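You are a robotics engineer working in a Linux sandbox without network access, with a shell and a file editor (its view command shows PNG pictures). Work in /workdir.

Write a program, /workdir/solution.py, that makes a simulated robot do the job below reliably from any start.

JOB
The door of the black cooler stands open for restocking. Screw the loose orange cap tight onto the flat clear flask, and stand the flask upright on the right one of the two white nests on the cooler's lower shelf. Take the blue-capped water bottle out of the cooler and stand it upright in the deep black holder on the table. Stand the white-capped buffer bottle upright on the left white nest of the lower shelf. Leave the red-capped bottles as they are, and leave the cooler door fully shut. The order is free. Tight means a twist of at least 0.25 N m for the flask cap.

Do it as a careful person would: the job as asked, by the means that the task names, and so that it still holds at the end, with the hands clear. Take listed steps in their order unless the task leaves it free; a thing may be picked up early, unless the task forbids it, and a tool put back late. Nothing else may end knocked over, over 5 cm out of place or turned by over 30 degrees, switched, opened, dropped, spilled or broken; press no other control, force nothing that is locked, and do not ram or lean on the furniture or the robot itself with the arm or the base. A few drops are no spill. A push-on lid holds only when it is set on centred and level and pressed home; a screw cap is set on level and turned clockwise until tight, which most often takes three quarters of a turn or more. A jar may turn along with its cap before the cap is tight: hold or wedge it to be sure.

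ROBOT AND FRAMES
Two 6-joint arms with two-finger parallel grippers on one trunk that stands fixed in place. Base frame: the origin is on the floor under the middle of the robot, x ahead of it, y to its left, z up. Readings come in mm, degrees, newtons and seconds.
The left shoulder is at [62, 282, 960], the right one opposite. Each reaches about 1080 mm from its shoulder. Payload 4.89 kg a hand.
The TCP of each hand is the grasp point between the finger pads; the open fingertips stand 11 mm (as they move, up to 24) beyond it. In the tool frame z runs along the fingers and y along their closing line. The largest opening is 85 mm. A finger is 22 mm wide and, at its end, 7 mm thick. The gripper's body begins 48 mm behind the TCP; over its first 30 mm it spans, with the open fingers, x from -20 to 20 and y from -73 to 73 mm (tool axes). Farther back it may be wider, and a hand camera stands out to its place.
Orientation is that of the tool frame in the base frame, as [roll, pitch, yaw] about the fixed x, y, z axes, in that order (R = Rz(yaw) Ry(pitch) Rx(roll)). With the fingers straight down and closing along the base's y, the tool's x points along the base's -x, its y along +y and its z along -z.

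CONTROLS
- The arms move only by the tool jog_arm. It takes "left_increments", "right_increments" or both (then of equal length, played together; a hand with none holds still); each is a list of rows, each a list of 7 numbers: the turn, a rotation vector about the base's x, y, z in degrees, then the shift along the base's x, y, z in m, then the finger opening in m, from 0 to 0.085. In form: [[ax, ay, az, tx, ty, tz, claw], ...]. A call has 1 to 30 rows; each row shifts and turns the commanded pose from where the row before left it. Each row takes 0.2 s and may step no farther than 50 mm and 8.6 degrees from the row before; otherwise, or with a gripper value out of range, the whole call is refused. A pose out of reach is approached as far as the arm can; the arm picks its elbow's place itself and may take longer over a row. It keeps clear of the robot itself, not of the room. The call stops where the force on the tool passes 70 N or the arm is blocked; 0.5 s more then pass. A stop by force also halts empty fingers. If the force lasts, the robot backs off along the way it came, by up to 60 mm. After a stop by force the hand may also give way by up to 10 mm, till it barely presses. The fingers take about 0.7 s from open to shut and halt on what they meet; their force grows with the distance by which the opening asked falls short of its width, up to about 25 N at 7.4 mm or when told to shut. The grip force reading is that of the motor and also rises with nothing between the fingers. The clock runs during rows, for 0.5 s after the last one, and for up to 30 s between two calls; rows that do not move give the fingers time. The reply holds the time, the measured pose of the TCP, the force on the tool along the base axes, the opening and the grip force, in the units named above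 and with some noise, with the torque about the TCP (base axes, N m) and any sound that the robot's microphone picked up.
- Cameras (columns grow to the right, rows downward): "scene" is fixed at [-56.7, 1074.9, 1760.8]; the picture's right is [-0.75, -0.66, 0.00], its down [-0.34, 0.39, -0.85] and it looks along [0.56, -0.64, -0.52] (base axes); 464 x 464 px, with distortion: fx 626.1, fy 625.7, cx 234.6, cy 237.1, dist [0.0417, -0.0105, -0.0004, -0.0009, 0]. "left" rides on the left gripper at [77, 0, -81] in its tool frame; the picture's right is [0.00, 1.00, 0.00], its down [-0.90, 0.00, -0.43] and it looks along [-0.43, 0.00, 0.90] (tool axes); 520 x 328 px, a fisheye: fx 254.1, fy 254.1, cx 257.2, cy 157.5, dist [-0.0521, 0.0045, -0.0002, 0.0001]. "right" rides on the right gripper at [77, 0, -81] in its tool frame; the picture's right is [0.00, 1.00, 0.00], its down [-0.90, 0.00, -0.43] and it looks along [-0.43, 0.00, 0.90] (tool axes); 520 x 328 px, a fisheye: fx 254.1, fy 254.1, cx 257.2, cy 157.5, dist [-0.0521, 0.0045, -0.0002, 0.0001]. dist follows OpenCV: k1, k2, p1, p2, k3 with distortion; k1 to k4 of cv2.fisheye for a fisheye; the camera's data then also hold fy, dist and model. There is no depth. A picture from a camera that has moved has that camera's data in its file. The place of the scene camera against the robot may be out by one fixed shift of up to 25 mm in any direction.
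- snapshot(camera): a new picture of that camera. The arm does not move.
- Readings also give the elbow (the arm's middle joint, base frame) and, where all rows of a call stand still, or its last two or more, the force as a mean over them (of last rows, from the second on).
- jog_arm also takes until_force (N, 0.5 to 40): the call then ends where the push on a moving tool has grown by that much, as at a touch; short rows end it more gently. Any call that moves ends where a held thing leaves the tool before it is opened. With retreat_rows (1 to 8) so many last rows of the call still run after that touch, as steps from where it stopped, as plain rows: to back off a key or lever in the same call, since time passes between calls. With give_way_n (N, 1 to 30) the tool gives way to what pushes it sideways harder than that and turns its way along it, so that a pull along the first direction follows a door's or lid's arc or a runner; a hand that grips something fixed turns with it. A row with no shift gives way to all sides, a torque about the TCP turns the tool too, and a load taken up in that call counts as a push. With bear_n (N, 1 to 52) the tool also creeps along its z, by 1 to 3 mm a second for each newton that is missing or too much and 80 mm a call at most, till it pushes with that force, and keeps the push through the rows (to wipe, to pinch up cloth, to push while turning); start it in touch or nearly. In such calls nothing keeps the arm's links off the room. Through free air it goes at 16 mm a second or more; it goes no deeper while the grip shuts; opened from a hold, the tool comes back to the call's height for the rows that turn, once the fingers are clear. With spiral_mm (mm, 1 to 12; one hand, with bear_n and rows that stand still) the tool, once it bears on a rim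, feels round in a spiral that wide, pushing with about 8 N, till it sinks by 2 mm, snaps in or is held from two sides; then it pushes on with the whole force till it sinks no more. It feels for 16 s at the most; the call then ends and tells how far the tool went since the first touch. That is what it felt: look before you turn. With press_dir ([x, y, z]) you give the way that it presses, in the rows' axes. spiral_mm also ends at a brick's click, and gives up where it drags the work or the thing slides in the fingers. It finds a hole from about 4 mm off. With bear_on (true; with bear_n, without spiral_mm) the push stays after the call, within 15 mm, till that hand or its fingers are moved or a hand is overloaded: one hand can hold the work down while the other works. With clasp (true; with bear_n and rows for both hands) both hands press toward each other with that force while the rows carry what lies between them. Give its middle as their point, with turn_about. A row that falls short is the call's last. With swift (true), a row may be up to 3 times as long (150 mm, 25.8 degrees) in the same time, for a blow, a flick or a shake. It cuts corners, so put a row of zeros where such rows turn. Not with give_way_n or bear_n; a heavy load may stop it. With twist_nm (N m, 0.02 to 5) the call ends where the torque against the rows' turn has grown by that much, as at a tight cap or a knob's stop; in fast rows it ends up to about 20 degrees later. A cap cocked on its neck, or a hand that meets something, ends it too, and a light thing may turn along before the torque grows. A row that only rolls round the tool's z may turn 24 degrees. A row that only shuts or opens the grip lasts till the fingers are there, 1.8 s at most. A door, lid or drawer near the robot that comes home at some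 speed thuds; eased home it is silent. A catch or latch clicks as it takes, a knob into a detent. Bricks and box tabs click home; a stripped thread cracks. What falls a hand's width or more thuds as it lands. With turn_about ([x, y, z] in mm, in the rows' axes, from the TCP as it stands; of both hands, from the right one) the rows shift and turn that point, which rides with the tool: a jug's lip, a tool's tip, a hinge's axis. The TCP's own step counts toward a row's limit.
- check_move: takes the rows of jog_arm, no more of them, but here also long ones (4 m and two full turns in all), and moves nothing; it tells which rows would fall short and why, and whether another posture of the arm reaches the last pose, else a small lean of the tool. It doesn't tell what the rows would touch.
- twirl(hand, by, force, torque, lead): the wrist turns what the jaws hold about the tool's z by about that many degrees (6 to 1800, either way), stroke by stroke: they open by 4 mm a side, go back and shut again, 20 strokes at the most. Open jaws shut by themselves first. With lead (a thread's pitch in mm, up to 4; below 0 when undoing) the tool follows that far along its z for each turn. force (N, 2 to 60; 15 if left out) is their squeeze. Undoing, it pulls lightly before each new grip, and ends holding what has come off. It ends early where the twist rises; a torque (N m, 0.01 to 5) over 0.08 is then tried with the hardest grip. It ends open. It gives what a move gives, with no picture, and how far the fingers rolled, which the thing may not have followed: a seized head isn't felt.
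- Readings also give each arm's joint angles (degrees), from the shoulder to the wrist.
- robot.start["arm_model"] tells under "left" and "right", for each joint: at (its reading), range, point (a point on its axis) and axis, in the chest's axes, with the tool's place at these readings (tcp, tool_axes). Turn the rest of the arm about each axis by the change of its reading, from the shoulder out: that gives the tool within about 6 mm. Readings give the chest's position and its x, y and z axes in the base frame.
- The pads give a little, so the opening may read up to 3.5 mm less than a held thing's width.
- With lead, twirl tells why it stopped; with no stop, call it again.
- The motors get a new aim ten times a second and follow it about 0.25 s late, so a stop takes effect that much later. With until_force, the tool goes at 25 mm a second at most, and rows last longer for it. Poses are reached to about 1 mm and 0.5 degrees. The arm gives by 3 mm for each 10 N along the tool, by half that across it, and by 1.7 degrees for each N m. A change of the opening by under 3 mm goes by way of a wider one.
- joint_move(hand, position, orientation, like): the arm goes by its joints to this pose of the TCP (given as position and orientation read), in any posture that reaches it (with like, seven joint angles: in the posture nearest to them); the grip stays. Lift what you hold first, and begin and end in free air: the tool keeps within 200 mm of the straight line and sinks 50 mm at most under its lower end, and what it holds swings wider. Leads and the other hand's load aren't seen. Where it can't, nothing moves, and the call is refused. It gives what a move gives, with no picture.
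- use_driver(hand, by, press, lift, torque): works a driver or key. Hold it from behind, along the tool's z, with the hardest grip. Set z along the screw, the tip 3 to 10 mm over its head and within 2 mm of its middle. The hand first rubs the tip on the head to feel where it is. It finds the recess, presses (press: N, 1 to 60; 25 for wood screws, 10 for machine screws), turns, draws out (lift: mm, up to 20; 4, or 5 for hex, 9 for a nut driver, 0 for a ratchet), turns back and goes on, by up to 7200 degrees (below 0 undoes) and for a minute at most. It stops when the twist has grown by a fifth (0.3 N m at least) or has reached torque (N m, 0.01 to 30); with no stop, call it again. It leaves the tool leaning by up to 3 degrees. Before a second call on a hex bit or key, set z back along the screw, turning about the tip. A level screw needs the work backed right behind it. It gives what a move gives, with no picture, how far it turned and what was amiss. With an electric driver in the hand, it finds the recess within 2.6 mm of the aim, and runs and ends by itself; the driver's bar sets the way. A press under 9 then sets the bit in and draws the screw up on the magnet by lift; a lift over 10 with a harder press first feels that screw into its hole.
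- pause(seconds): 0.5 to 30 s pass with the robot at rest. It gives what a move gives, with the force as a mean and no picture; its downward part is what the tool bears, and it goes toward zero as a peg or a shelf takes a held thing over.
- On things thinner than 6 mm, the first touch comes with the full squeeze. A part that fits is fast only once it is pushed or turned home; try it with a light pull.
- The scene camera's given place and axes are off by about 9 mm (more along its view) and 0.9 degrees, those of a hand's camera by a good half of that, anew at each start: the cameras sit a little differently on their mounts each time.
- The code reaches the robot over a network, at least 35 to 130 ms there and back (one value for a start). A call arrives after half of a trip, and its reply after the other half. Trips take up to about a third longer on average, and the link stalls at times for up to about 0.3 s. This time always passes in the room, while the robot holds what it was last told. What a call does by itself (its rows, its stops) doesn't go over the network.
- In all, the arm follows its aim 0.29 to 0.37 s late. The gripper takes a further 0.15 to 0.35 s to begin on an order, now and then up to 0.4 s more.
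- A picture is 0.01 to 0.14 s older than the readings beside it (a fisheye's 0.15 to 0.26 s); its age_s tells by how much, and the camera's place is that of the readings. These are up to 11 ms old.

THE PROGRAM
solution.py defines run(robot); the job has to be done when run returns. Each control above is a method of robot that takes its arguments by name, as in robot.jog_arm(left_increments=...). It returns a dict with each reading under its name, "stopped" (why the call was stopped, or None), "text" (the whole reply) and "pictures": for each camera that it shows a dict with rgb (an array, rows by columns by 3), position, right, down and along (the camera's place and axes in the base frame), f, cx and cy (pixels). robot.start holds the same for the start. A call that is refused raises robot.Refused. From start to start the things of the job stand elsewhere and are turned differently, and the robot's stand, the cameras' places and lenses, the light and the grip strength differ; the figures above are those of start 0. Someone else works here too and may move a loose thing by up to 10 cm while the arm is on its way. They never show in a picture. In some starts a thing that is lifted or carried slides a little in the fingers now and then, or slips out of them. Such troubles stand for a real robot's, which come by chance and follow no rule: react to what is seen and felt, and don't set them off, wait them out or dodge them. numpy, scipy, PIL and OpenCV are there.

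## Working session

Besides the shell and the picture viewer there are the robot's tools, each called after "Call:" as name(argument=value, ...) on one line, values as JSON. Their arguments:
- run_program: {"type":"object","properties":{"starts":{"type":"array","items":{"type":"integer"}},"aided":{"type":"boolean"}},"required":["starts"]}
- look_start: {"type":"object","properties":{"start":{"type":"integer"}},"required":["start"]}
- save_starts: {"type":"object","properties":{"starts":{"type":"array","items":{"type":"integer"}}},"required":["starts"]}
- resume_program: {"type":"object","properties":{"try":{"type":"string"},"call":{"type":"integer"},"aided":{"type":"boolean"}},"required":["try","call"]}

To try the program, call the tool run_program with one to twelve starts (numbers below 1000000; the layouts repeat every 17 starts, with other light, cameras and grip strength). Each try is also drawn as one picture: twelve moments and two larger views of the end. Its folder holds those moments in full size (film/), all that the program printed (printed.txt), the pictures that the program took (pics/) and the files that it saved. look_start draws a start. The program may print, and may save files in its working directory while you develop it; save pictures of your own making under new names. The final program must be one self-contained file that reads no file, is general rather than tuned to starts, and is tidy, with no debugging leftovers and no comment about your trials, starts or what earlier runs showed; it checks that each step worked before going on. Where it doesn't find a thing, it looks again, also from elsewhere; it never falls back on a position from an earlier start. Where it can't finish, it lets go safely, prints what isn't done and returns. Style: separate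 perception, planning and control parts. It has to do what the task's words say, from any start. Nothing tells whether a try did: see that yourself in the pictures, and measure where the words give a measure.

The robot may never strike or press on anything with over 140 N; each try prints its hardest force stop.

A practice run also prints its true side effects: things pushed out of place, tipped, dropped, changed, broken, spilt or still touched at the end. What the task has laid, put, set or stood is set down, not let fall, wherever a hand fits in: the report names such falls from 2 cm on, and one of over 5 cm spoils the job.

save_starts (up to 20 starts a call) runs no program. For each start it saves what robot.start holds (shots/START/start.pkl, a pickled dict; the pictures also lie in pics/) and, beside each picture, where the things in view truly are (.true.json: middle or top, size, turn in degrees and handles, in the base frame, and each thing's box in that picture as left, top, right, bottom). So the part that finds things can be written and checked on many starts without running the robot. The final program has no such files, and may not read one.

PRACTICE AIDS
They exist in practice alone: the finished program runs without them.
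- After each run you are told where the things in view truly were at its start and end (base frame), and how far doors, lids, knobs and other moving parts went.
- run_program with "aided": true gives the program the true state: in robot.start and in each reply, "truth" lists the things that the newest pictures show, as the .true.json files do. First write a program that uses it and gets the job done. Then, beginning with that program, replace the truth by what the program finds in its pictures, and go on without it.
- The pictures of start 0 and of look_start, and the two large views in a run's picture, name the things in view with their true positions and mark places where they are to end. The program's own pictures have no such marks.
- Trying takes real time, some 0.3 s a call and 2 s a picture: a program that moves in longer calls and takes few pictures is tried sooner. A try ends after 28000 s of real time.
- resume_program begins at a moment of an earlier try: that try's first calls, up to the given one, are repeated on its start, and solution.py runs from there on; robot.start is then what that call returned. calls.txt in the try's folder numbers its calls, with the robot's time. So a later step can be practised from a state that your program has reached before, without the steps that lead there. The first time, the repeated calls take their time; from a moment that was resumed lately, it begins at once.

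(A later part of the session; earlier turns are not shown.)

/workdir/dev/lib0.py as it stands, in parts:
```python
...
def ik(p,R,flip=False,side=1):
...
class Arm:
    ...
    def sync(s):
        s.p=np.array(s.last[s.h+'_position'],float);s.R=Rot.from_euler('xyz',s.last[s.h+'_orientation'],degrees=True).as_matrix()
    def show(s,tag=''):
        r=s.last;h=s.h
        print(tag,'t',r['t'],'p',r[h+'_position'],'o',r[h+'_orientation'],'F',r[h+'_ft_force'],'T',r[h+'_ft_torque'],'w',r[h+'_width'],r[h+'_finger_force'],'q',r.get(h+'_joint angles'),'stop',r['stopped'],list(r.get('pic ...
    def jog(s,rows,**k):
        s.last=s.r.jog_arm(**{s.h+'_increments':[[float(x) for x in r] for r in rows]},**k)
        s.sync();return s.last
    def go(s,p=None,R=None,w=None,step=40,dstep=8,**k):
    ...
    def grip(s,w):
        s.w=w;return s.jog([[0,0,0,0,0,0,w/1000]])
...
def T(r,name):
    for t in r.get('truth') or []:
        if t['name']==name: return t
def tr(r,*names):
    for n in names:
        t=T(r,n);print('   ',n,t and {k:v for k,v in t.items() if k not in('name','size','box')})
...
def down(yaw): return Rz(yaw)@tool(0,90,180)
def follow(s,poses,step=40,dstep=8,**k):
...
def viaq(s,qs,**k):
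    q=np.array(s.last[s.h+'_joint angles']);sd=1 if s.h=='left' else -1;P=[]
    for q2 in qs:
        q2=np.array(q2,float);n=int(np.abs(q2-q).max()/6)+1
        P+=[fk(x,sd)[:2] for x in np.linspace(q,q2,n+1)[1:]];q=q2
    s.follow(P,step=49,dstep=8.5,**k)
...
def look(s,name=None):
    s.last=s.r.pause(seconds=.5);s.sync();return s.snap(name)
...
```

```bash
cd /workdir; for r in runs/012* runs/013*; do echo == $r; cat $r/printed.txt | cut -c1-230; done
```

```text
== runs/012_start1
cap [850. 500. 808.] flask [874. 411. 878.] yaw 15.091572678594872
capgrip t 19.4 l [850. 500. 826.] w 28.5 25.9 
   fine [0.0, 0.0, 0.0] [-0.27, 0.07, -0.3]
peck t 32.2 l [874. 412. 982.] w 28.5 25.8 
   fine [-0.22, 0.4, 0.2] [0.06, -0.31, 0.2]
   fine [-0.12, 0.4, 0.2] [0.11, 0.41, 0.2]
peck t 39.9 l [875. 412. 981.] w 28.5 25.4 
   fine [0.22, -0.4, -0.2] [-0.27, 0.07, 0.2]
   fine [0.02, -0.4, 0.6] [0.01, -0.22, -0.3]
peck t 48.0 l [874. 410. 982.] w 28.5 26.1 
   fine [0.25, -0.1, 0.3] [0.06, -0.31, 0.2]
   fine [0.35, -0.0, 0.3] [-0.27, 0.07, -0.3]
peck t 55.7 l [875. 413. 981.] w 28.5 26.5 
   fine [-0.35, 0.4, -0.1] [-0.27, 0.07, 0.2]
   fine [-0.45, 0.5, -0.1] [-0.27, 0.07, -0.3]
peck t 63.4 l [874. 410. 981.] w 28.5 26.3 
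   fine [0.43, -0.0, 0.9] [0.01, -0.22, -0.3]
   fine [0.33, -0.2, -0.1] [0.01, -0.22, 0.2]
peck t 71.1 l [874. 413. 982.] w 28.5 26.1 
   fine [0.97, 0.6, 0.2] [0.4, 0.11, 0.2]
   fine [-0.83, 0.7, 0.0] [0.01, -0.22, 0.2]
peck t 79.1 l [875. 410. 981.] w 28.5 26.1 
   fine [0.3, -0.2, 0.2] [0.01, -0.22, 0.2]
   fine [0.0, 0.6, -0.3] [0.07, 0.27, -0.2]
peck t 86.9 l [874. 414. 982.] w 28.5 25.5 
 t 91.7 l [874. 415. 982.] w 28.5 25.9 culture f rel [ -0. -15. 104.] tilt 1 
turned t 91.7 l [874. 415. 982.] w 28.5 25.9 
 t 93.5 l [874. 415. 982.] w 45.0 0.1 MOVED flask cap [875. 415. 964.]->[922. 378. 809.] yaw -160.0 tilt 2 
 t 105.1 l [874. 410. 961.] w 11.1 25.8 culture f rel [-4. -1. 83.] tilt 1 
regrasp t 105.1 l [874. 410. 961.] w 11.1 25.8 
   TEXT []
lost t 106.3 l [874. 410. 961.] w 11.1 25.6 
== runs/012_start2
cap [850. 500. 808.] flask [883. 433. 878.] yaw 26.221966777554456
capgrip t 17.4 l [849. 499. 827.] w 28.0 30.1 
 t 19.9 l [ 849.  501. 1010.] w 28.0 30.5 flask cap rel [ 1.  0. 12.] tilt 1 
 t 23.0 l [ 883.  432. 1011.] w 27.6 30.6 flask cap rel [ 0. -0.  8.] tilt 0 
   fine [0.0, -0.2, -0.5] [-0.05, 0.09, -0.1]
peck t 28.9 l [883. 433. 973.] w 27.6 30.7 
   fine [-0.4, 0.04, 0.4] [-0.05, 0.09, -0.1]
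   fine [-0.1, -0.96, -0.4] [0.2, -0.35, 0.4]
peck t 36.1 l [882. 433. 973.] w 27.6 30.5 
   fine [0.5, -0.14, 0.2] [-0.05, 0.09, -0.1]
   fine [0.5, -0.14, 0.2] [-0.05, 0.09, -0.1]
peck t 43.4 l [884. 432. 972.] w 27.6 30.7 
   fine [-0.2, -0.33, -0.1] [0.2, -0.35, 0.4]
   fine [-0.1, -0.33, -0.1] [-0.05, 0.09, -0.1]
peck t 50.7 l [881. 432. 973.] w 27.6 30.8 
   fine [0.2, -0.57, -0.1] [-0.05, 0.09, -0.1]
   fine [-0.6, 0.43, 0.0] [-0.05, 0.09, -0.1]
peck t 59.0 l [884. 433. 963.] w 27.6 30.9 
 t 63.0 l [884. 433. 960.] w 27.6 30.5 culture f rel [ 1. -0. 82.] tilt 0 
turned t 63.0 l [884. 433. 960.] w 27.6 30.5 
regrasp t 73.7 l [882. 433. 960.] w 28.7 30.5 
 t 92.1 l [ 881.  431. 1120.] w 28.7 30.8 culture f rel [-3.  1. 82.] tilt 1 flask cap rel [-3. -0.  8.] tilt 1 
meet t 106.2 l [-339.  181. 1115.] w 28.7 30.5 
rgrip t 112.3 r [-340.  177. 1019.] w 38.6 30.2 
 t 120.6 l [-339.  179. 1115.] w 28.7 30.2 stopped in row 15 (left hand): the torque grew by the amount asked; the commanded pose is now the measured one
tight [-0.05, -0.04, 0.1] [0.05, 0.03, -0.1] -56.6 stopped in row 15 (left hand): the torque grew by the amount asked; the commanded pose is now the measured one
 t 129.9 l [-340.  240. 1129.] w 28.7 31.0 culture f rel [-4.  0. 80.] tilt 1 flask cap rel [-3. -1.  7.] tilt 1 
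 t 143.9 l [ 859.  434. 1159.] w 28.7 31.2 MOVED medium bottle [ 900.  145. 1089.]->[ 900.  145. 1409.] yaw -95.0 tilt 0 
fdown t 148.4 l [884. 432. 959.] w 28.7 30.8 
    culture flask {'centre': [885.0, 429.0, 878.0], 'yaw': 1.0, 'tilt': 0, 'foot_top_z': [800.0, 956.0]}
    flask cap {'centre': [885.0, 429.0, 951.0], 'yaw': 106.0, 'tilt': 0, 'foot_top_z': [943.0, 960.0]}
grip culture flask t 180.8 l [874. 430. 884.] w 38.4 31.5 
 t 192.0 l [ 629.  -90. 1130.] w 38.4 30.8 MOVED medium bottle [ 900.  145. 1409.]->[ 900.  145. 1089.] yaw -86.0 tilt 0 MOVED medium bottle [ 900.  145. 1089.]->[ 900.  145. 1409.] yaw -95.0 tilt 0 
 t 192.0 l [ 629.  -90. 1130.] w 38.4 30.8 MOVED medium bottle [ 900.  145. 1409.]->[ 900.  145. 1089.] yaw -86.0 tilt 0 MOVED medium bottle [ 900.  145. 1089.]->[ 900.  145. 1409.] yaw -95.0 tilt 0 
 t 193.9 l [ 789. -131. 1130.] w 38.4 31.0 MOVED medium bottle [ 900.  145. 1409.]->[ 900.  145. 1089.] yaw -86.0 tilt 0 MOVED medium bottle [ 900.  145. 1089.]->[ 900.  145. 1409.] yaw -95.0 tilt 0 
 t 193.9 l [ 789. -131. 1130.] w 38.4 31.0 MOVED medium bottle [ 900.  145. 1409.]->[ 900.  145. 1089.] yaw -86.0 tilt 0 MOVED medium bottle [ 900.  145. 1089.]->[ 900.  145. 1409.] yaw -95.0 tilt 0 
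 t 194.9 l [ 789. -131. 1130.] w 38.4 30.7 MOVED medium bottle [ 900.  145. 1409.]->[ 900.  145. 1089.] yaw -86.0 tilt 0 MOVED medium bottle [ 900.  145. 1089.]->[ 900.  145. 1409.] yaw -95.0 tilt 0 
 t 195.8 l [ 789. -131. 1120.] w 38.4 30.7 MOVED medium bottle [ 900.  145. 1409.]->[ 900.  145. 1089.] yaw -86.0 tilt 0 MOVED medium bottle [ 900.  145. 1089.]->[ 900.  145. 1409.] yaw -95.0 tilt 0 
 t 198.2 l [ 789. -132. 1100.] w 38.4 31.0 MOVED medium bottle [ 900.  145. 1409.]->[ 900.  145. 1089.] yaw -86.0 tilt 0 MOVED medium bottle [ 900.  145. 1089.]->[ 900.  145. 1409.] yaw -95.0 tilt 0 
down t 198.2 l [ 789. -132. 1100.] w 38.4 31.0 MOVED medium bottle [ 900.  145. 1409.]->[ 900.  145. 1089.] yaw -86.0 tilt 0 MOVED medium bottle [ 900.  145. 1089.]->[ 900.  145. 1409.] yaw -95.0 tilt 0 
 t 199.7 l [ 789. -132. 1100.] w 85.1 0.2 culture f rel [-5. -0. 11.] tilt 0 flask cap rel [66. -0. -8.] tilt 0 MOVED medium bottle [ 900.  145. 1409.]->[ 900.  145. 1089.] yaw -86.0 tilt 0 MOVED medium bottle [ 900.  145. 1089.]-
 t 201.8 l [ 631.  -90. 1099.] w 85.1 0.1 MOVED medium bottle [ 900.  145. 1409.]->[ 900.  145. 1089.] yaw -86.0 tilt 0 
    culture flask {'centre': [798.0, -134.0, 1093.0], 'yaw': -15.0, 'tilt': 0, 'foot_top_z': [1015.0, 1171.0]}
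    lower right cooler nest {'top': [800.0, -135.0, 1015.0], 'yaw': -90.0}
 t 204.4 l [ 600.   41. 1130.] w 85.1 0.0 MOVED medium bottle [ 900.  145. 1089.]->[ 900.  145. 1409.] yaw -95.0 tilt 0 
 t 207.0 l [ 692.   19. 1135.] w 85.1 0.0 MOVED medium bottle [ 900.  145. 1409.]->[ 900.  145. 1089.] yaw -86.0 tilt 0 MOVED medium bottle [ 900.  145. 1089.]->[ 900.  145. 1409.] yaw -95.0 tilt 0 
 t 208.0 l [ 692.   19. 1136.] w 85.1 0.0 MOVED medium bottle [ 900.  145. 1409.]->[ 900.  145. 1089.] yaw -86.0 tilt 0 MOVED medium bottle [ 900.  145. 1089.]->[ 900.  145. 1409.] yaw -95.0 tilt 0 
 t 209.9 l [ 797.    0. 1115.] w 85.1 0.0 MOVED medium bottle [ 900.  145. 1409.]->[ 900.  145. 1089.] yaw -86.0 tilt 0 MOVED medium bottle [ 900.  145. 1089.]->[ 900.  145. 1409.] yaw -95.0 tilt 0 
 t 212.0 l [ 797.    0. 1115.] w 72.1 30.8 MOVED medium bottle [ 900.  145. 1409.]->[ 900.  145. 1089.] yaw -86.0 tilt 0 MOVED medium bottle [ 900.  145. 1089.]->[ 900.  145. 1409.] yaw -95.0 tilt 0 
grip sterile water bottle t 212.0 l [ 797.    0. 1115.] w 72.1 30.8 MOVED medium bottle [ 900.  145. 1409.]->[ 900.  145. 1089.] yaw -86.0 tilt 0 MOVED medium bottle [ 900.  145. 1089.]->[ 900.  145. 1409.] yaw -95.0 tilt 0 
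 t 212.8 l [ 799.    1. 1139.] w 72.1 30.8 MOVED medium bottle [ 900.  145. 1409.]->[ 900.  145. 1089.] yaw -86.0 tilt 0 MOVED medium bottle [ 900.  145. 1089.]->[ 900.  145. 1409.] yaw -95.0 tilt 0 
 t 212.8 l [ 799.    1. 1139.] w 72.1 30.8 MOVED medium bottle [ 900.  145. 1409.]->[ 900.  145. 1089.] yaw -86.0 tilt 0 MOVED medium bottle [ 900.  145. 1089.]->[ 900.  145. 1409.] yaw -95.0 tilt 0 
 t 213.7 l [ 798.   -0. 1140.] w 72.1 30.8 MOVED medium bottle [ 900.  145. 1409.]->[ 900.  145. 1089.] yaw -86.0 tilt 0 MOVED medium bottle [ 900.  145. 1089.]->[ 900.  145. 1409.] yaw -95.0 tilt 0 
 t 213.7 l [ 798.   -0. 1140.] w 72.1 30.8 MOVED medium bottle [ 900.  145. 1409.]->[ 900.  145. 1089.] yaw -86.0 tilt 0 MOVED medium bottle [ 900.  145. 1089.]->[ 900.  145. 1409.] yaw -95.0 tilt 0 
 t 215.8 l [ 600.   41. 1142.] w 72.1 30.9 MOVED medium bottle [ 900.  145. 1409.]->[ 900.  145. 1089.] yaw -86.0 tilt 0 MOVED medium bottle [ 900.  145. 1089.]->[ 900.  145. 1409.] yaw -95.0 tilt 0 
 t 215.8 l [ 600.   41. 1142.] w 72.1 30.9 MOVED medium bottle [ 900.  145. 1409.]->[ 900.  145. 1089.] yaw -86.0 tilt 0 MOVED medium bottle [ 900.  145. 1089.]->[ 900.  145. 1409.] yaw -95.0 tilt 0 
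 t 217.2 l [ 570.  150. 1138.] w 72.1 31.4 MOVED medium bottle [ 900.  145. 1409.]->[ 900.  145. 1089.] yaw -86.0 tilt 0 MOVED medium bottle [ 900.  145. 1089.]->[ 900.  145. 1409.] yaw -95.0 tilt 0 
 t 217.2 l [ 570.  150. 1138.] w 72.1 31.4 MOVED medium bottle [ 900.  145. 1409.]->[ 900.  145. 1089.] yaw -86.0 tilt 0 MOVED medium bottle [ 900.  145. 1089.]->[ 900.  145. 1409.] yaw -95.0 tilt 0 
 t 219.3 l [ 570.  350. 1141.] w 72.1 30.1 MOVED medium bottle [ 900.  145. 1409.]->[ 900.  145. 1089.] yaw -86.0 tilt 0 
down t 227.8 l [688. 358. 906.] w 72.1 31.1 
    sterile water bottle {'centre': [691.0, 358.0, 894.0], 'yaw': -79.0, 'tilt': 0, 'foot_top_z': [806.0, 982.0]}
    deep plate holder seat {'top': [690.0, 357.0, 806.0], 'yaw': -90.0}
grip buffer bottle t 242.2 l [737. 612. 901.] w 73.3 31.0 
 t 250.2 l [ 570.  151. 1139.] w 73.3 31.0 MOVED medium bottle [ 900.  145. 1089.]->[ 900.  145. 1409.] yaw -95.0 tilt 0 
 t 256.7 l [ 798.    1. 1135.] w 73.3 30.7 MOVED medium bottle [ 900.  145. 1409.]->[ 900.  145. 1089.] yaw -86.0 tilt 0 MOVED medium bottle [ 900.  145. 1089.]->[ 900.  145. 1409.] yaw -95.0 tilt 0 
 t 259.0 l [ 800.    0. 1116.] w 73.3 31.3 MOVED medium bottle [ 900.  145. 1409.]->[ 900.  145. 1089.] yaw -86.0 tilt 0 MOVED medium bottle [ 900.  145. 1089.]->[ 900.  145. 1409.] yaw -95.0 tilt 0 
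down t 259.0 l [ 800.    0. 1116.] w 73.3 31.3 MOVED medium bottle [ 900.  145. 1409.]->[ 900.  145. 1089.] yaw -86.0 tilt 0 MOVED medium bottle [ 900.  145. 1089.]->[ 900.  145. 1409.] yaw -95.0 tilt 0 
 t 260.3 l [ 798.   -0. 1116.] w 85.2 0.1 MOVED medium bottle [ 900.  145. 1409.]->[ 900.  145. 1089.] yaw -86.0 tilt 0 MOVED medium bottle [ 900.  145. 1089.]->[ 900.  145. 1409.] yaw -95.0 tilt 0 
 t 262.3 l [ 633.   30. 1116.] w 85.2 0.0 MOVED medium bottle [ 900.  145. 1409.]->[ 900.  145. 1089.] yaw -86.0 tilt 0 MOVED medium bottle [ 900.  145. 1089.]->[ 900.  145. 1409.] yaw -95.0 tilt 0 
    buffer bottle {'centre': [802.0, 0.0, 1103.0], 'yaw': -8.0, 'tilt': 0, 'foot_top_z': [1015.0, 1191.0]}
    lower left cooler nest {'top': [800.0, 0.0, 1015.0], 'yaw': -90.0}
 t 274.4 p [124.9, -186.9, 1277.0] o [-179.9, 69.7, -148.2] F [0.1, 0.2, 0.4] T [0.0, 0.0, 0.03] w 0.0 25.3 q [87.2, -52.1, 0.0, 133.9, 138.7, 140.7, 26.7] stop None []
60 [-0.8 -0.1 -0.2] [-0.5, -0.2, -0.4] 58.7
   TEXT []
35 [-55.4 -47.    0.2] [-0.1, 0.3, -0.5] 41.7
   TEXT ['right hand out of reach, approached as far as the arm can: row 15 (row 15: the arm would meet the other arm; short by 12.0 mm and 0.0 degrees)']
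8 [-292.3 -144.6    0.3] [0.3, -0.3, 0.0] 41.7
   TEXT ['right hand out of reach, approached as far as the arm can: row 1 (row 1: the arm would meet the other arm; short by 13.0 mm and 0.0 degrees)']
5 [-320.7 -148.3    0.3] [-0.1, 0.6, 0.6] 41.7
   TEXT ['right hand out of reach, approached as far as the arm can: row 1 (row 1: the arm would meet the other arm; short by 15.0 mm and 0.0 degrees)']
[-368.4 -151.2    0.3] [0.6, -0.3, 0.0] 41.7
   TEXT ['right hand out of reach, approached as far as the arm can: row 2 (row 2: the arm would meet the other arm; short by 3.0 mm and 0.0 degrees)']
== runs/013*cat: 'runs/013*/printed.txt': No such file or directory
```

```bash
cd /workdir/dev; cat > ex9.py <<'EOF'
def run(robot):
    L=Arm(robot,'left')
    L.go((700,430,1080),down(0));L.go((860,400,1050),down(-40));L.last=robot.pause(seconds=1);L.sync()
    p0=L.p.copy();R0=L.R.copy();cmd=np.zeros(6)
    def st(d):
        nonlocal cmd
        cmd=cmd+d;L.jog([[*d[:3],*(np.array(d[3:])/1000),.085]]+[[0,0,0,0,0,0,.085]]*2)
        print(np.round(cmd,2).tolist(),'->',np.round(Rot.from_matrix(L.R@R0.T).as_rotvec(degrees=True),2).tolist(),np.round(L.p-p0,2).tolist(),L.last['left_position'])
    for i in range(12): st([0,0,0,0,.2,0])
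    for i in range(12): st([0,0,0,0,-.2,0])
    for i in range(10): st([0,0,0,.2,0,0])
    for i in range(10): st([0,0,0,0,0,-2])
    for i in range(10): st([.1,0,0,0,0,0])
    for i in range(10): st([0,0,.1,0,0,0])
    for i in range(5): st([0,0,0,0,0,0])
    for i in range(4): st([0,0,0,0,0,20]);st([0,0,0,0,0,-20])
EOF
cd ..; cat dev/lib0.py dev/ex9.py > solution.py
```

```text
(no output)
```

Call:
run_program(starts=[1])

```text
start 1: the program ran to its end; ended at 110 s after 80 calls; force stops 0; side effects: none; picture: runs/013_start1/film.png
truly, at the start (base frame, mm): culture flask middle [874.0, 411.0, 878.0], turned -88.0 degrees; lower right cooler nest top [800.0, -135.0, 1015.0], turned -90.0 degrees; sterile water bottle middle [800.0, 0.0, 1103.0], turned -90.0 degrees; deep plate holder seat top [690.0, 346.0, 806.0], turned -90.0 degrees; buffer bottle middle [662.0, 561.0, 888.0], turned 44.0 degrees; lower left cooler nest top [800.0, 0.0, 1015.0], turned -90.0 degrees; cooler door middle [408.0, -206.0, 1289.0], turned to 65.0 degrees (shut 0.0, open 120.0)
truly, at the end (base frame, mm): culture flask middle [874.0, 411.0, 878.0], turned -88.0 degrees; lower right cooler nest top [800.0, -135.0, 1015.0], turned -90.0 degrees; sterile water bottle middle [800.0, 0.0, 1103.0], turned -90.0 degrees; deep plate holder seat top [690.0, 346.0, 806.0], turned -90.0 degrees; buffer bottle middle [662.0, 561.0, 888.0], turned 44.0 degrees; lower left cooler nest top [800.0, 0.0, 1015.0], turned -90.0 degrees; cooler door middle [408.0, -206.0, 1289.0], turned to 65.0 degrees (shut 0.0, open 120.0); flask cap middle [850.0, 500.0, 808.0], turned -90.0 degrees; medium bottle middle [900.0, 145.0, 1089.0], turned -86.0 degrees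; bottle cap middle [662.0, 561.0, 969.0], turned 44.0 degrees; deep plate holder middle [690.0, 346.0, 821.0], turned -90.0 degrees; bottle cap middle [900.0, 145.0, 1170.0], turned -86.0 degrees; bottle cap middle [800.0, 0.0, 1184.0], turned -90.0 degrees
truly, parts that move: cooler door turns from 0 (shut) to 120 (open) degrees: 65 at the start, 65 to 65 on the way, 65 at the end
.3, -19.3] [863.2, 399.4, 1030.9]
[0.8, 0.0, 0.0, 2.0, 0.0, -20.0] -> [0.64, -0.01, 0.0] [2.2, 0.3, -19.3] [863.2, 399.4, 1030.9]
[0.9, 0.0, 0.0, 2.0, 0.0, -20.0] -> [0.64, -0.01, 0.0] [2.2, 0.3, -19.3] [863.2, 399.4, 1030.9]
[1.0, 0.0, 0.0, 2.0, 0.0, -20.0] -> [0.72, -0.08, 0.0] [1.8, 0.8, -19.5] [862.8, 399.9, 1030.7]
[1.0, 0.0, 0.1, 2.0, 0.0, -20.0] -> [0.64, -0.01, 0.0] [1.8, 0.8, -19.7] [862.8, 399.9, 1030.5]
[1.0, 0.0, 0.2, 2.0, 0.0, -20.0] -> [0.64, -0.01, 0.0] [1.8, 0.8, -19.6] [862.8, 399.9, 1030.6]
[1.0, 0.0, 0.3, 2.0, 0.0, -20.0] -> [0.64, -0.01, 0.0] [1.8, 0.8, -19.6] [862.8, 399.9, 1030.6]
[1.0, 0.0, 0.4, 2.0, 0.0, -20.0] -> [0.64, -0.01, 0.0] [1.8, 0.8, -19.6] [862.8, 399.9, 1030.6]
[1.0, 0.0, 0.5, 2.0, 0.0, -20.0] -> [1.42, -0.01, 0.5] [2.6, 0.4, -19.6] [863.6, 399.5, 1030.6]
[1.0, 0.0, 0.6, 2.0, 0.0, -20.0] -> [1.36, -0.09, 0.5] [2.6, 0.4, -19.5] [863.6, 399.5, 1030.7]
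[1.0, 0.0, 0.7, 2.0, 0.0, -20.0] -> [1.42, -0.01, 0.5] [2.6, 0.4, -19.5] [863.6, 399.5, 1030.7]
[1.0, 0.0, 0.8, 2.0, 0.0, -20.0] -> [1.42, -0.01, 0.5] [2.6, 0.4, -19.5] [863.6, 399.5, 1030.7]
[1.0, 0.0, 0.9, 2.0, 0.0, -20.0] -> [1.42, -0.01, 0.5] [2.6, 0.4, -19.6] [863.6, 399.5, 1030.6]
[1.0, 0.0, 1.0, 2.0, 0.0, -20.0] -> [1.42, -0.0, 1.0] [2.6, 0.4, -19.6] [863.6, 399.5, 1030.6]
[1.0, 0.0, 1.0, 2.0, 0.0, -20.0] -> [1.42, -0.0, 1.0] [2.6, 0.4, -19.5] [863.6, 399.5, 1030.7]
[1.0, 0.0, 1.0, 2.0, 0.0, -20.0] -> [1.42, -0.0, 1.0] [2.6, 0.4, -19.6] [863.6, 399.5, 1030.6]
[1.0, 0.0, 1.0, 2.0, 0.0, -20.0] -> [1.42, -0.0, 1.0] [2.6, 0.4, -19.5] [863.6, 399.5, 1030.7]
[1.0, 0.0, 1.0, 2.0, 0.0, -20.0] -> [1.42, -0.0, 1.0] [2.6, 0.4, -19.5] [863.6, 399.5, 1030.7]
[1.0, 0.0, 1.0, 2.0, 0.0, -20.0] -> [1.42, -0.0, 1.0] [2.6, 0.4, -19.6] [863.6, 399.5, 1030.6]
[1.0, 0.0, 1.0, 2.0, 0.0, 0.0] -> [1.13, 0.11, 1.0] [2.1, 0.1, 1.2] [863.1, 399.2, 1051.4]
[1.0, 0.0, 1.0, 2.0, 0.0, -20.0] -> [1.13, 0.11, 1.0] [2.4, 0.4, -18.9] [863.4, 399.5, 1031.3]
[1.0, 0.0, 1.0, 2.0, 0.0, 0.0] -> [1.13, 0.11, 1.0] [2.5, 0.4, 0.3] [863.5, 399.5, 1050.5]
[1.0, 0.0, 1.0, 2.0, 0.0, -20.0] -> [1.13, 0.11, 1.0] [1.3, 0.5, -20.0] [862.3, 399.6, 1030.2]
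[1.0, 0.0, 1.0, 2.0, 0.0, 0.0] -> [1.13, 0.11, 1.0] [1.5, 0.5, 0.2] [862.5, 399.6, 1050.4]
[1.0, 0.0, 1.0, 2.0, 0.0, -20.0] -> [1.13, 0.11, 1.0] [1.6, 0.8, -19.2] [862.6, 399.9, 1031.0]
[1.0, 0.0, 1.0, 2.0, 0.0, 0.0] -> [1.13, 0.11, 1.0] [1.8, 0.7, 0.8] [862.8, 399.8, 1051.0]
[1.0, 0.0, 1.0, 2.0, 0.0, -20.0] -> [1.13, 0.11, 1.0] [1.9, 0.7, -19.2] [862.9, 399.8, 1031.0]
```

```bash
cd /workdir; cat runs/013*/printed.txt | cut -c1-230
```

```text
[0.0, 0.0, 0.0, 0.0, 0.2, 0.0] -> [0.0, 0.0, 0.0] [0.0, 0.0, 0.0] [861.0, 399.1, 1050.2]
[0.0, 0.0, 0.0, 0.0, 0.4, 0.0] -> [0.0, 0.0, 0.0] [0.0, 0.0, 0.0] [861.0, 399.1, 1050.2]
[0.0, 0.0, 0.0, 0.0, 0.6, 0.0] -> [0.0, 0.0, 0.0] [0.3, 1.4, -0.2] [861.3, 400.5, 1050.0]
[0.0, 0.0, 0.0, 0.0, 0.8, 0.0] -> [0.0, 0.0, 0.0] [0.3, 1.4, -0.2] [861.3, 400.5, 1050.0]
[0.0, 0.0, 0.0, 0.0, 1.0, 0.0] -> [0.0, 0.0, 0.0] [0.3, 1.4, -0.2] [861.3, 400.5, 1050.0]
[0.0, 0.0, 0.0, 0.0, 1.2, 0.0] -> [0.0, 0.0, 0.0] [0.3, 1.4, -0.2] [861.3, 400.5, 1050.0]
[0.0, 0.0, 0.0, 0.0, 1.4, 0.0] -> [0.0, 0.0, 0.0] [0.3, 1.4, -0.2] [861.3, 400.5, 1050.0]
[0.0, 0.0, 0.0, 0.0, 1.6, 0.0] -> [0.0, 0.0, 0.0] [-0.3, 2.2, -0.1] [860.7, 401.3, 1050.1]
[0.0, 0.0, 0.0, 0.0, 1.8, 0.0] -> [0.0, 0.0, 0.0] [-0.2, 2.2, -0.2] [860.8, 401.3, 1050.0]
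[0.0, 0.0, 0.0, 0.0, 2.0, 0.0] -> [0.0, 0.0, 0.0] [-0.2, 2.2, -0.1] [860.8, 401.3, 1050.1]
[0.0, 0.0, 0.0, 0.0, 2.2, 0.0] -> [0.0, 0.0, 0.0] [-0.2, 2.2, -0.2] [860.8, 401.3, 1050.0]
[0.0, 0.0, 0.0, 0.0, 2.4, 0.0] -> [0.0, 0.0, 0.0] [-0.3, 3.5, 0.9] [860.7, 402.6, 1051.1]
[0.0, 0.0, 0.0, 0.0, 2.2, 0.0] -> [0.0, 0.0, 0.0] [0.6, 2.6, 0.8] [861.6, 401.7, 1051.0]
[0.0, 0.0, 0.0, 0.0, 2.0, 0.0] -> [0.0, 0.0, 0.0] [0.5, 2.6, 0.8] [861.5, 401.7, 1051.0]
[0.0, 0.0, 0.0, 0.0, 1.8, 0.0] -> [0.0, 0.0, 0.0] [0.5, 2.6, 0.8] [861.5, 401.7, 1051.0]
[0.0, 0.0, 0.0, 0.0, 1.6, 0.0] -> [0.0, 0.0, 0.0] [0.5, 2.6, 0.8] [861.5, 401.7, 1051.0]
[0.0, 0.0, 0.0, 0.0, 1.4, 0.0] -> [0.0, 0.0, 0.0] [0.5, 2.6, 0.8] [861.5, 401.7, 1051.0]
[0.0, 0.0, 0.0, 0.0, 1.2, 0.0] -> [0.0, 0.0, 0.0] [-0.4, 1.9, 0.9] [860.6, 401.0, 1051.1]
[0.0, 0.0, 0.0, 0.0, 1.0, 0.0] -> [0.0, 0.0, 0.0] [-0.4, 1.9, 0.9] [860.6, 401.0, 1051.1]
[0.0, 0.0, 0.0, 0.0, 0.8, 0.0] -> [0.0, 0.0, 0.0] [0.4, 1.1, 0.7] [861.4, 400.2, 1050.9]
[0.0, 0.0, 0.0, 0.0, 0.6, 0.0] -> [0.0, 0.0, 0.0] [0.4, 1.2, 0.7] [861.4, 400.3, 1050.9]
[0.0, 0.0, 0.0, 0.0, 0.4, 0.0] -> [0.0, 0.0, 0.0] [0.4, 1.2, 0.7] [861.4, 400.3, 1050.9]
[0.0, 0.0, 0.0, 0.0, 0.2, 0.0] -> [0.0, 0.0, 0.0] [-0.5, 0.7, 0.8] [860.5, 399.8, 1051.0]
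[0.0, 0.0, 0.0, 0.0, 0.0, 0.0] -> [0.0, 0.0, 0.0] [-0.4, 0.7, 0.8] [860.6, 399.8, 1051.0]
[0.0, 0.0, 0.0, 0.2, 0.0, 0.0] -> [0.0, 0.0, 0.0] [0.7, 0.2, 0.9] [861.7, 399.3, 1051.1]
[0.0, 0.0, 0.0, 0.4, 0.0, 0.0] -> [0.0, 0.0, 0.0] [0.8, 0.3, 0.9] [861.8, 399.4, 1051.1]
[0.0, 0.0, 0.0, 0.6, 0.0, 0.0] -> [0.0, 0.0, 0.0] [0.8, 0.3, 0.9] [861.8, 399.4, 1051.1]
[0.0, 0.0, 0.0, 0.8, 0.0, 0.0] -> [0.0, 0.0, 0.0] [0.8, 0.3, 0.9] [861.8, 399.4, 1051.1]
[0.0, 0.0, 0.0, 1.0, 0.0, 0.0] -> [0.0, 0.0, 0.0] [0.8, 0.3, 0.9] [861.8, 399.4, 1051.1]
[0.0, 0.0, 0.0, 1.2, 0.0, 0.0] -> [0.0, 0.0, 0.0] [0.8, 0.3, 0.9] [861.8, 399.4, 1051.1]
[0.0, 0.0, 0.0, 1.4, 0.0, 0.0] -> [0.0, 0.0, 0.0] [0.8, 0.3, 0.9] [861.8, 399.4, 1051.1]
[0.0, 0.0, 0.0, 1.6, 0.0, 0.0] -> [0.0, 0.0, 0.0] [2.0, 1.1, -0.2] [863.0, 400.2, 1050.0]
[0.0, 0.0, 0.0, 1.8, 0.0, 0.0] -> [0.0, 0.0, 0.0] [1.9, 1.1, -0.2] [862.9, 400.2, 1050.0]
[0.0, 0.0, 0.0, 2.0, 0.0, 0.0] -> [0.0, 0.0, 0.0] [2.6, 0.2, 0.7] [863.6, 399.3, 1050.9]
[0.0, 0.0, 0.0, 2.0, 0.0, -2.0] -> [0.0, 0.0, 0.0] [2.4, 0.4, -1.2] [863.4, 399.5, 1049.0]
[0.0, 0.0, 0.0, 2.0, 0.0, -4.0] -> [0.0, 0.0, 0.0] [1.7, 1.3, -3.3] [862.7, 400.4, 1046.9]
[0.0, 0.0, 0.0, 2.0, 0.0, -6.0] -> [0.0, 0.0, 0.0] [1.8, 1.2, -5.2] [862.8, 400.3, 1045.0]
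[0.0, 0.0, 0.0, 2.0, 0.0, -8.0] -> [0.0, 0.0, 0.0] [1.8, 1.1, -7.5] [862.8, 400.2, 1042.7]
[0.0, 0.0, 0.0, 2.0, 0.0, -10.0] -> [0.0, 0.0, 0.0] [2.4, 0.1, -9.3] [863.4, 399.2, 1040.9]
[0.0, 0.0, 0.0, 2.0, 0.0, -12.0] -> [0.0, 0.0, 0.0] [2.5, 0.2, -11.4] [863.5, 399.3, 1038.8]
[0.0, 0.0, 0.0, 2.0, 0.0, -14.0] -> [0.0, 0.0, 0.0] [2.4, 0.3, -13.6] [863.4, 399.4, 1036.6]
[0.0, 0.0, 0.0, 2.0, 0.0, -16.0] -> [0.0, 0.0, 0.0] [2.3, 0.2, -15.6] [863.3, 399.3, 1034.6]
[0.0, 0.0, 0.0, 2.0, 0.0, -18.0] -> [0.0, 0.0, 0.0] [2.4, 0.2, -17.2] [863.4, 399.3, 1033.0]
[0.0, 0.0, 0.0, 2.0, 0.0, -20.0] -> [0.0, 0.0, 0.0] [2.2, 0.4, -19.3] [863.2, 399.5, 1030.9]
[0.1, 0.0, 0.0, 2.0, 0.0, -20.0] -> [0.0, 0.0, 0.0] [2.2, 0.4, -19.4] [863.2, 399.5, 1030.8]
[0.2, 0.0, 0.0, 2.0, 0.0, -20.0] -> [0.0, 0.0, 0.0] [2.2, 0.4, -19.4] [863.2, 399.5, 1030.8]
[0.3, 0.0, 0.0, 2.0, 0.0, -20.0] -> [0.0, 0.0, 0.0] [2.2, 0.4, -19.3] [863.2, 399.5, 1030.9]
[0.4, 0.0, 0.0, 2.0, 0.0, -20.0] -> [0.72, -0.08, 0.0] [2.2, 0.2, -19.3] [863.2, 399.3, 1030.9]
[0.5, 0.0, 0.0, 2.0, 0.0, -20.0] -> [0.64, -0.01, 0.0] [2.2, 0.3, -19.3] [863.2, 399.4, 1030.9]
[0.6, 0.0, 0.0, 2.0, 0.0, -20.0] -> [0.64, -0.01, 0.0] [2.2, 0.3, -19.3] [863.2, 399.4, 1030.9]
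[0.7, 0.0, 0.0, 2.0, 0.0, -20.0] -> [0.64, -0.01, 0.0] [2.2, 0.3, -19.3] [863.2, 399.4, 1030.9]
[0.8, 0.0, 0.0, 2.0, 0.0, -20.0] -> [0.64, -0.01, 0.0] [2.2, 0.3, -19.3] [863.2, 399.4, 1030.9]
[0.9, 0.0, 0.0, 2.0, 0.0, -20.0] -> [0.64, -0.01, 0.0] [2.2, 0.3, -19.3] [863.2, 399.4, 1030.9]
[1.0, 0.0, 0.0, 2.0, 0.0, -20.0] -> [0.72, -0.08, 0.0] [1.8, 0.8, -19.5] [862.8, 399.9, 1030.7]
[1.0, 0.0, 0.1, 2.0, 0.0, -20.0] -> [0.64, -0.01, 0.0] [1.8, 0.8, -19.7] [862.8, 399.9, 1030.5]
[1.0, 0.0, 0.2, 2.0, 0.0, -20.0] -> [0.64, -0.01, 0.0] [1.8, 0.8, -19.6] [862.8, 399.9, 1030.6]
[1.0, 0.0, 0.3, 2.0, 0.0, -20.0] -> [0.64, -0.01, 0.0] [1.8, 0.8, -19.6] [862.8, 399.9, 1030.6]
[1.0, 0.0, 0.4, 2.0, 0.0, -20.0] -> [0.64, -0.01, 0.0] [1.8, 0.8, -19.6] [862.8, 399.9, 1030.6]
[1.0, 0.0, 0.5, 2.0, 0.0, -20.0] -> [1.42, -0.01, 0.5] [2.6, 0.4, -19.6] [863.6, 399.5, 1030.6]
[1.0, 0.0, 0.6, 2.0, 0.0, -20.0] -> [1.36, -0.09, 0.5] [2.6, 0.4, -19.5] [863.6, 399.5, 1030.7]
[1.0, 0.0, 0.7, 2.0, 0.0, -20.0] -> [1.42, -0.01, 0.5] [2.6, 0.4, -19.5] [863.6, 399.5, 1030.7]
[1.0, 0.0, 0.8, 2.0, 0.0, -20.0] -> [1.42, -0.01, 0.5] [2.6, 0.4, -19.5] [863.6, 399.5, 1030.7]
[1.0, 0.0, 0.9, 2.0, 0.0, -20.0] -> [1.42, -0.01, 0.5] [2.6, 0.4, -19.6] [863.6, 399.5, 1030.6]
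[1.0, 0.0, 1.0, 2.0, 0.0, -20.0] -> [1.42, -0.0, 1.0] [2.6, 0.4, -19.6] [863.6, 399.5, 1030.6]
[1.0, 0.0, 1.0, 2.0, 0.0, -20.0] -> [1.42, -0.0, 1.0] [2.6, 0.4, -19.5] [863.6, 399.5, 1030.7]
[1.0, 0.0, 1.0, 2.0, 0.0, -20.0] -> [1.42, -0.0, 1.0] [2.6, 0.4, -19.6] [863.6, 399.5, 1030.6]
[1.0, 0.0, 1.0, 2.0, 0.0, -20.0] -> [1.42, -0.0, 1.0] [2.6, 0.4, -19.5] [863.6, 399.5, 1030.7]
[1.0, 0.0, 1.0, 2.0, 0.0, -20.0] -> [1.42, -0.0, 1.0] [2.6, 0.4, -19.5] [863.6, 399.5, 1030.7]
[1.0, 0.0, 1.0, 2.0, 0.0, -20.0] -> [1.42, -0.0, 1.0] [2.6, 0.4, -19.6] [863.6, 399.5, 1030.6]
[1.0, 0.0, 1.0, 2.0, 0.0, 0.0] -> [1.13, 0.11, 1.0] [2.1, 0.1, 1.2] [863.1, 399.2, 1051.4]
[1.0, 0.0, 1.0, 2.0, 0.0, -20.0] -> [1.13, 0.11, 1.0] [2.4, 0.4, -18.9] [863.4, 399.5, 1031.3]
[1.0, 0.0, 1.0, 2.0, 0.0, 0.0] -> [1.13, 0.11, 1.0] [2.5, 0.4, 0.3] [863.5, 399.5, 1050.5]
[1.0, 0.0, 1.0, 2.0, 0.0, -20.0] -> [1.13, 0.11, 1.0] [1.3, 0.5, -20.0] [862.3, 399.6, 1030.2]
[1.0, 0.0, 1.0, 2.0, 0.0, 0.0] -> [1.13, 0.11, 1.0] [1.5, 0.5, 0.2] [862.5, 399.6, 1050.4]
[1.0, 0.0, 1.0, 2.0, 0.0, -20.0] -> [1.13, 0.11, 1.0] [1.6, 0.8, -19.2] [862.6, 399.9, 1031.0]
[1.0, 0.0, 1.0, 2.0, 0.0, 0.0] -> [1.13, 0.11, 1.0] [1.8, 0.7, 0.8] [862.8, 399.8, 1051.0]
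[1.0, 0.0, 1.0, 2.0, 0.0, -20.0] -> [1.13, 0.11, 1.0] [1.9, 0.7, -19.2] [862.9, 399.8, 1031.0]
```

```bash
cd /workdir/dev; cat > ex10.py <<'EOF'
def C(d,n): return np.array(T(d,n).get('centre') or T(d,n).get('top'))
def run(robot):
    L=Arm(robot,'left')
    L.go((700,430,1080),down(0));L.go((780,480,1050),down(0));r=L.look()
    c=C(r,'flask cap')
    L.go((c[0],c[1],1020),down(0),w=50);L.go((c[0],c[1],850));L.go((c[0],c[1],826),step=10)
    L.grip(0);L.show('grip');tr(L.last,'flask cap');L.go((c[0],c[1],1010));tr(L.last,'flask cap')
    for es,en in [(0,0),(1.5,0),(-1.5,0),(1.5,2),(-1.5,-2),(2.3,0),(-2.3,0)]:
        F=T(L.last,'culture flask');f=C(L.last,'culture flask');yaw=(F['yaw']+90)%180-180+ (0 if (F['yaw']+90)%180>20 else 180)
        R=down(yaw);L.go((f[0],f[1],1000));L.viaq([ik((f[0],f[1],1000),R)]);d=L.look('ab')
        cb=L.R.T@(C(d,'flask cap')-L.p)+[0,0,8.5]
        s=R[:,1];n=R[:,0];top=np.array([f[0],f[1],956.])+es*s+en*n
        def pose(a,ds,dz):
            Rt=Rot.from_rotvec(np.cross([0,0,1],s)*a,degrees=True).as_matrix()@R
            return top+ds*s+[0,0,dz]-Rt@cb,Rt
        L.follow([pose(14,3,10)]);L.follow([pose(14,3,-6)],step=2,until_force=2)
        dz=L.p[2]-pose(14,3,0)[0][2];a=T(L.last,'culture flask')
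        L.follow([pose(14,3,dz+1),pose(14,-2.5,dz+1)],step=1.5);b=T(L.last,'culture flask')
        L.follow([pose(10,-2.5,dz-1.5),pose(0,-2,dz-1),pose(0,0,dz-2)],step=1.5,dstep=3);c2=T(L.last,'culture flask');F2=L.last['left_ft_force']
        L.follow([pose(0,0,-20)],step=2,until_force=3)
        print(es,en,'cb',cb,'touch',round(dz,1),'end',round(L.p[2]-pose(0,0,0)[0][2],1),[(x['centre'][:2],x['yaw'],x['tilt']) for x in (F,a,b,c2,T(L.last,'culture flask'))],F2,T(L.last,'flask cap')['foot_top_z'])
        L.go(L.p+[0,0,25],step=5)
EOF
cd ..; cat dev/lib0.py dev/ex10.py > solution.py
```

```text
(no output)
```

Call:
run_program(starts=[1,2], aided=true)

```text
start 1: the program ran to its end; ended at 114 s after 79 calls; force stops 0; side effects: flask/cap is still touched; picture: runs/014_start1/film.png
truly, at the start (base frame, mm): culture flask middle [874.0, 411.0, 878.0], turned -88.0 degrees; lower right cooler nest top [800.0, -135.0, 1015.0], turned -90.0 degrees; sterile water bottle middle [800.0, 0.0, 1103.0], turned -90.0 degrees; deep plate holder seat top [690.0, 346.0, 806.0], turned -90.0 degrees; buffer bottle middle [662.0, 561.0, 888.0], turned 44.0 degrees; lower left cooler nest top [800.0, 0.0, 1015.0], turned -90.0 degrees; cooler door middle [408.0, -206.0, 1289.0], turned to 65.0 degrees (shut 0.0, open 120.0)
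truly, at the end (base frame, mm): culture flask middle [872.0, 396.0, 902.0], turned -82.0 degrees; lower right cooler nest top [800.0, -135.0, 1015.0], turned -90.0 degrees; sterile water bottle middle [800.0, 0.0, 1103.0], turned -90.0 degrees; deep plate holder seat top [690.0, 346.0, 806.0], turned -90.0 degrees; buffer bottle middle [662.0, 561.0, 888.0], turned 44.0 degrees; lower left cooler nest top [800.0, 0.0, 1015.0], turned -90.0 degrees; cooler door middle [408.0, -206.0, 1289.0], turned to 65.0 degrees (shut 0.0, open 120.0); flask cap middle [872.0, 396.0, 978.0], turned -82.0 degrees; medium bottle middle [900.0, 145.0, 1089.0], turned -86.0 degrees; deep plate holder middle [690.0, 346.0, 821.0], turned -90.0 degrees; bottle cap middle [662.0, 561.0, 969.0], turned 44.0 degrees; bottle cap middle [900.0, 145.0, 1170.0], turned -86.0 degrees; bottle cap middle [800.0, 0.0, 1184.0], turned -90.0 degrees
truly, parts that move: cooler door turns from 0 (shut) to 120 (open) degrees: 65 at the start, 65 to 65 on the way, 65 at the end
 396.0], -82.0, 0), ([873.0, 396.0], -82.0, 0), ([873.0, 395.0], -82.0, 1), ([873.0, 396.0], -82.0, 0), ([873.0, 396.0], -82.0, 0)] [-0.9, 0.5, 0.5] [945.0, 963.0]
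STOP stopped in row 5 (left hand): the force on the tool changed by as much as was asked; the commanded pose now lies on the row's line, as far along as the tool got
1.5 0 cb [ 0.1 -0.3 27. ] touch -5.8 end -11.4 [([872.0, 396.0], -82.0, 0), ([873.0, 384.0], -82.0, 14), ([875.0, 379.0], -82.0, 14), ([871.0, 398.0], -82.0, 0), ([871.0, 398.0], -82.0, 0)] [0.5, -0.8, -0.5] [945.0, 963.0]
STOP stopped in row 4 (left hand): the force on the tool changed by as much as was asked; the commanded pose now lies on the row's line, as far along as the tool got
-1.5 0 cb [ 0.3 -0.3 26.3] touch -6.6 end -10.7 [([871.0, 398.0], -82.0, 0), ([873.0, 384.0], -82.0, 14), ([875.0, 378.0], -82.0, 14), ([870.0, 397.0], -82.0, 0), ([870.0, 397.0], -82.0, 0)] [0.2, 0.3, -1.4] [945.0, 963.0]
STOP stopped in row 4 (left hand): the force on the tool changed by as much as was asked; the commanded pose now lies on the row's line, as far along as the tool got
1.5 2 cb [ 0.4  0.7 26.5] touch -6.3 end -10.6 [([871.0, 397.0], -82.0, 0), ([871.0, 385.0], -82.0, 14), ([872.0, 379.0], -82.0, 14), ([870.0, 398.0], -82.0, 0), ([870.0, 398.0], -82.0, 0)] [0.4, 0.9, -0.4] [945.0, 963.0]
STOP stopped in row 3 (left hand): the force on the tool changed by as much as was asked; the commanded pose now lies on the row's line, as far along as the tool got
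-1.5 -2 cb [ 0.3 -0.1 26.8] touch -6.7 end -10.9 [([869.0, 397.0], -82.0, 0), ([873.0, 384.0], -82.0, 14), ([874.0, 378.0], -82.0, 14), ([871.0, 395.0], -82.0, 0), ([871.0, 395.0], -82.0, 0)] [-0.4, 0.3, -0.6] [946.0, 963.0]
STOP stopped in row 3 (left hand): the force on the tool changed by as much as was asked; the commanded pose now lies on the row's line, as far along as the tool got
2.3 0 cb [ 0.3 -0.3 26.1] touch -6.2 end -10.1 [([871.0, 395.0], -82.0, 0), ([872.0, 386.0], -82.0, 14), ([874.0, 379.0], -82.0, 14), ([871.0, 397.0], -82.0, 0), ([871.0, 397.0], -82.0, 0)] [-0.1, -0.3, -1.2] [945.0, 963.0]
STOP stopped in row 3 (left hand): the force on the tool changed by as much as was asked; the commanded pose now lies on the row's line, as far along as the tool got
-2.3 0 cb [ 0.6 -0.1 25.8] touch -6.5 end -9.9 [([871.0, 398.0], -82.0, 0), ([874.0, 382.0], -82.0, 14), ([875.0, 378.0], -82.0, 14), ([872.0, 395.0], -82.0, 0), ([872.0, 396.0], -82.0, 0)] [-0.1, 0.8, -0.7] [945.0, 963.0]

start 2: the program ran to its end; ended at 116 s after 79 calls; force stops 0; side effects: flask tipped; flask/cap is still touched; picture: runs/014_start2/film.png
truly, at the start (base frame, mm): culture flask middle [883.0, 433.0, 878.0], turned -3.0 degrees; lower right cooler nest top [800.0, -135.0, 1015.0], turned -90.0 degrees; sterile water bottle middle [800.0, 0.0, 1103.0], turned -90.0 degrees; deep plate holder seat top [690.0, 357.0, 806.0], turned -90.0 degrees; buffer bottle middle [739.0, 611.0, 888.0], turned 4.0 degrees; lower left cooler nest top [800.0, 0.0, 1015.0], turned -90.0 degrees; cooler door middle [408.0, -206.0, 1289.0], turned to 65.0 degrees (shut 0.0, open 120.0)
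truly, at the end (base frame, mm): culture flask middle [883.0, 341.0, 819.0], turned 0.0 degrees; lower right cooler nest top [800.0, -135.0, 1015.0], turned -90.0 degrees; sterile water bottle middle [800.0, 0.0, 1103.0], turned -90.0 degrees; deep plate holder seat top [690.0, 357.0, 806.0], turned -90.0 degrees; buffer bottle middle [739.0, 611.0, 888.0], turned 4.0 degrees; lower left cooler nest top [800.0, 0.0, 1015.0], turned -90.0 degrees; cooler door middle [408.0, -206.0, 1289.0], turned to 65.0 degrees (shut 0.0, open 120.0); flask cap middle [880.0, 340.0, 968.0], turned -180.0 degrees; medium bottle middle [900.0, 145.0, 1089.0], turned -86.0 degrees; deep plate holder middle [690.0, 357.0, 821.0], turned -90.0 degrees; bottle cap middle [900.0, 145.0, 1170.0], turned -86.0 degrees; bottle cap middle [739.0, 611.0, 969.0], turned 4.0 degrees; bottle cap middle [800.0, 0.0, 1184.0], turned -90.0 degrees
truly, parts that move: cooler door turns from 0 (shut) to 120 (open) degrees: 65 at the start, 65 to 65 on the way, 65 at the end
grip t 10.4 p [849.8, 499.6, 825.7] o [-180.0, 0.0, -180.0] F [0.7, 0.3, 0.2] T [0.02, -0.01, -0.03] w 28.2 31.1 q [-15.5, 50.2, 0.0, 64.6, 114.8, 90.0, -15.5] stop None []
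    flask cap {'centre': [850.0, 500.0, 809.0], 'yaw': -90.0, 'tilt': 0, 'foot_top_z': [800.0, 817.0]}
    flask cap {'centre': [850.0, 501.0, 993.0], 'yaw': -90.0, 'tilt': 0, 'foot_top_z': [985.0, 1002.0]}
0 0 cb [-0.4  0.1 25.8] touch -4.2 end -19.8 [([883.0, 341.0], 0.0, 90), ([883.0, 341.0], 0.0, 90), ([883.0, 341.0], 0.0, 90), ([883.0, 341.0], 0.0, 90), ([883.0, 341.0], 0.0, 90)] [0.2, -1.0, -0.1] [936.0, 953.0]
1.5 0 cb [ 0.2 -0.3 25.2] touch -2.5 end -20.0 [([883.0, 341.0], 0.0, 90), ([883.0, 341.0], 0.0, 90), ([883.0, 341.0], 0.0, 90), ([883.0, 341.0], 0.0, 90), ([883.0, 341.0], 0.0, 90)] [0.8, 0.3, -0.2] [936.0, 953.0]
-1.5 0 cb [ 0.1 -0.  26.1] touch -1.2 end -20.0 [([883.0, 341.0], 0.0, 90), ([883.0, 341.0], 0.0, 90), ([883.0, 341.0], 0.0, 90), ([883.0, 341.0], 0.0, 90), ([883.0, 341.0], 0.0, 90)] [0.2, -1.0, -0.4] [936.0, 954.0]
1.5 2 cb [-0.3 -0.  25.8] touch -0.9 end -20.2 [([883.0, 341.0], 0.0, 90), ([883.0, 341.0], 0.0, 90), ([883.0, 341.0], 0.0, 90), ([883.0, 341.0], 0.0, 90), ([883.0, 341.0], 0.0, 90)] [0.7, 0.4, -0.3] [936.0, 953.0]
-1.5 -2 cb [-0.4  0.3 25.3] touch -1.7 end -20.6 [([883.0, 341.0], 0.0, 90), ([883.0, 341.0], 0.0, 90), ([883.0, 341.0], 0.0, 90), ([883.0, 341.0], 0.0, 90), ([883.0, 341.0], 0.0, 90)] [1.0, 0.3, 0.4] [935.0, 952.0]
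2.3 0 cb [-0.1 -0.4 26.1] touch -2.5 end -19.8 [([883.0, 341.0], 0.0, 90), ([883.0, 341.0], 0.0, 90), ([883.0, 341.0], 0.0, 90), ([883.0, 341.0], 0.0, 90), ([883.0, 341.0], 0.0, 90)] [0.0, 0.1, -0.4] [936.0, 954.0]
-2.3 0 cb [ 0.2 -0.3 25.7] touch -3.5 end -20.0 [([883.0, 341.0], 0.0, 90), ([883.0, 341.0], 0.0, 90), ([883.0, 341.0], 0.0, 90), ([883.0, 341.0], 0.0, 90), ([883.0, 341.0], 0.0, 90)] [-0.2, -0.2, -0.4] [936.0, 953.0]
```

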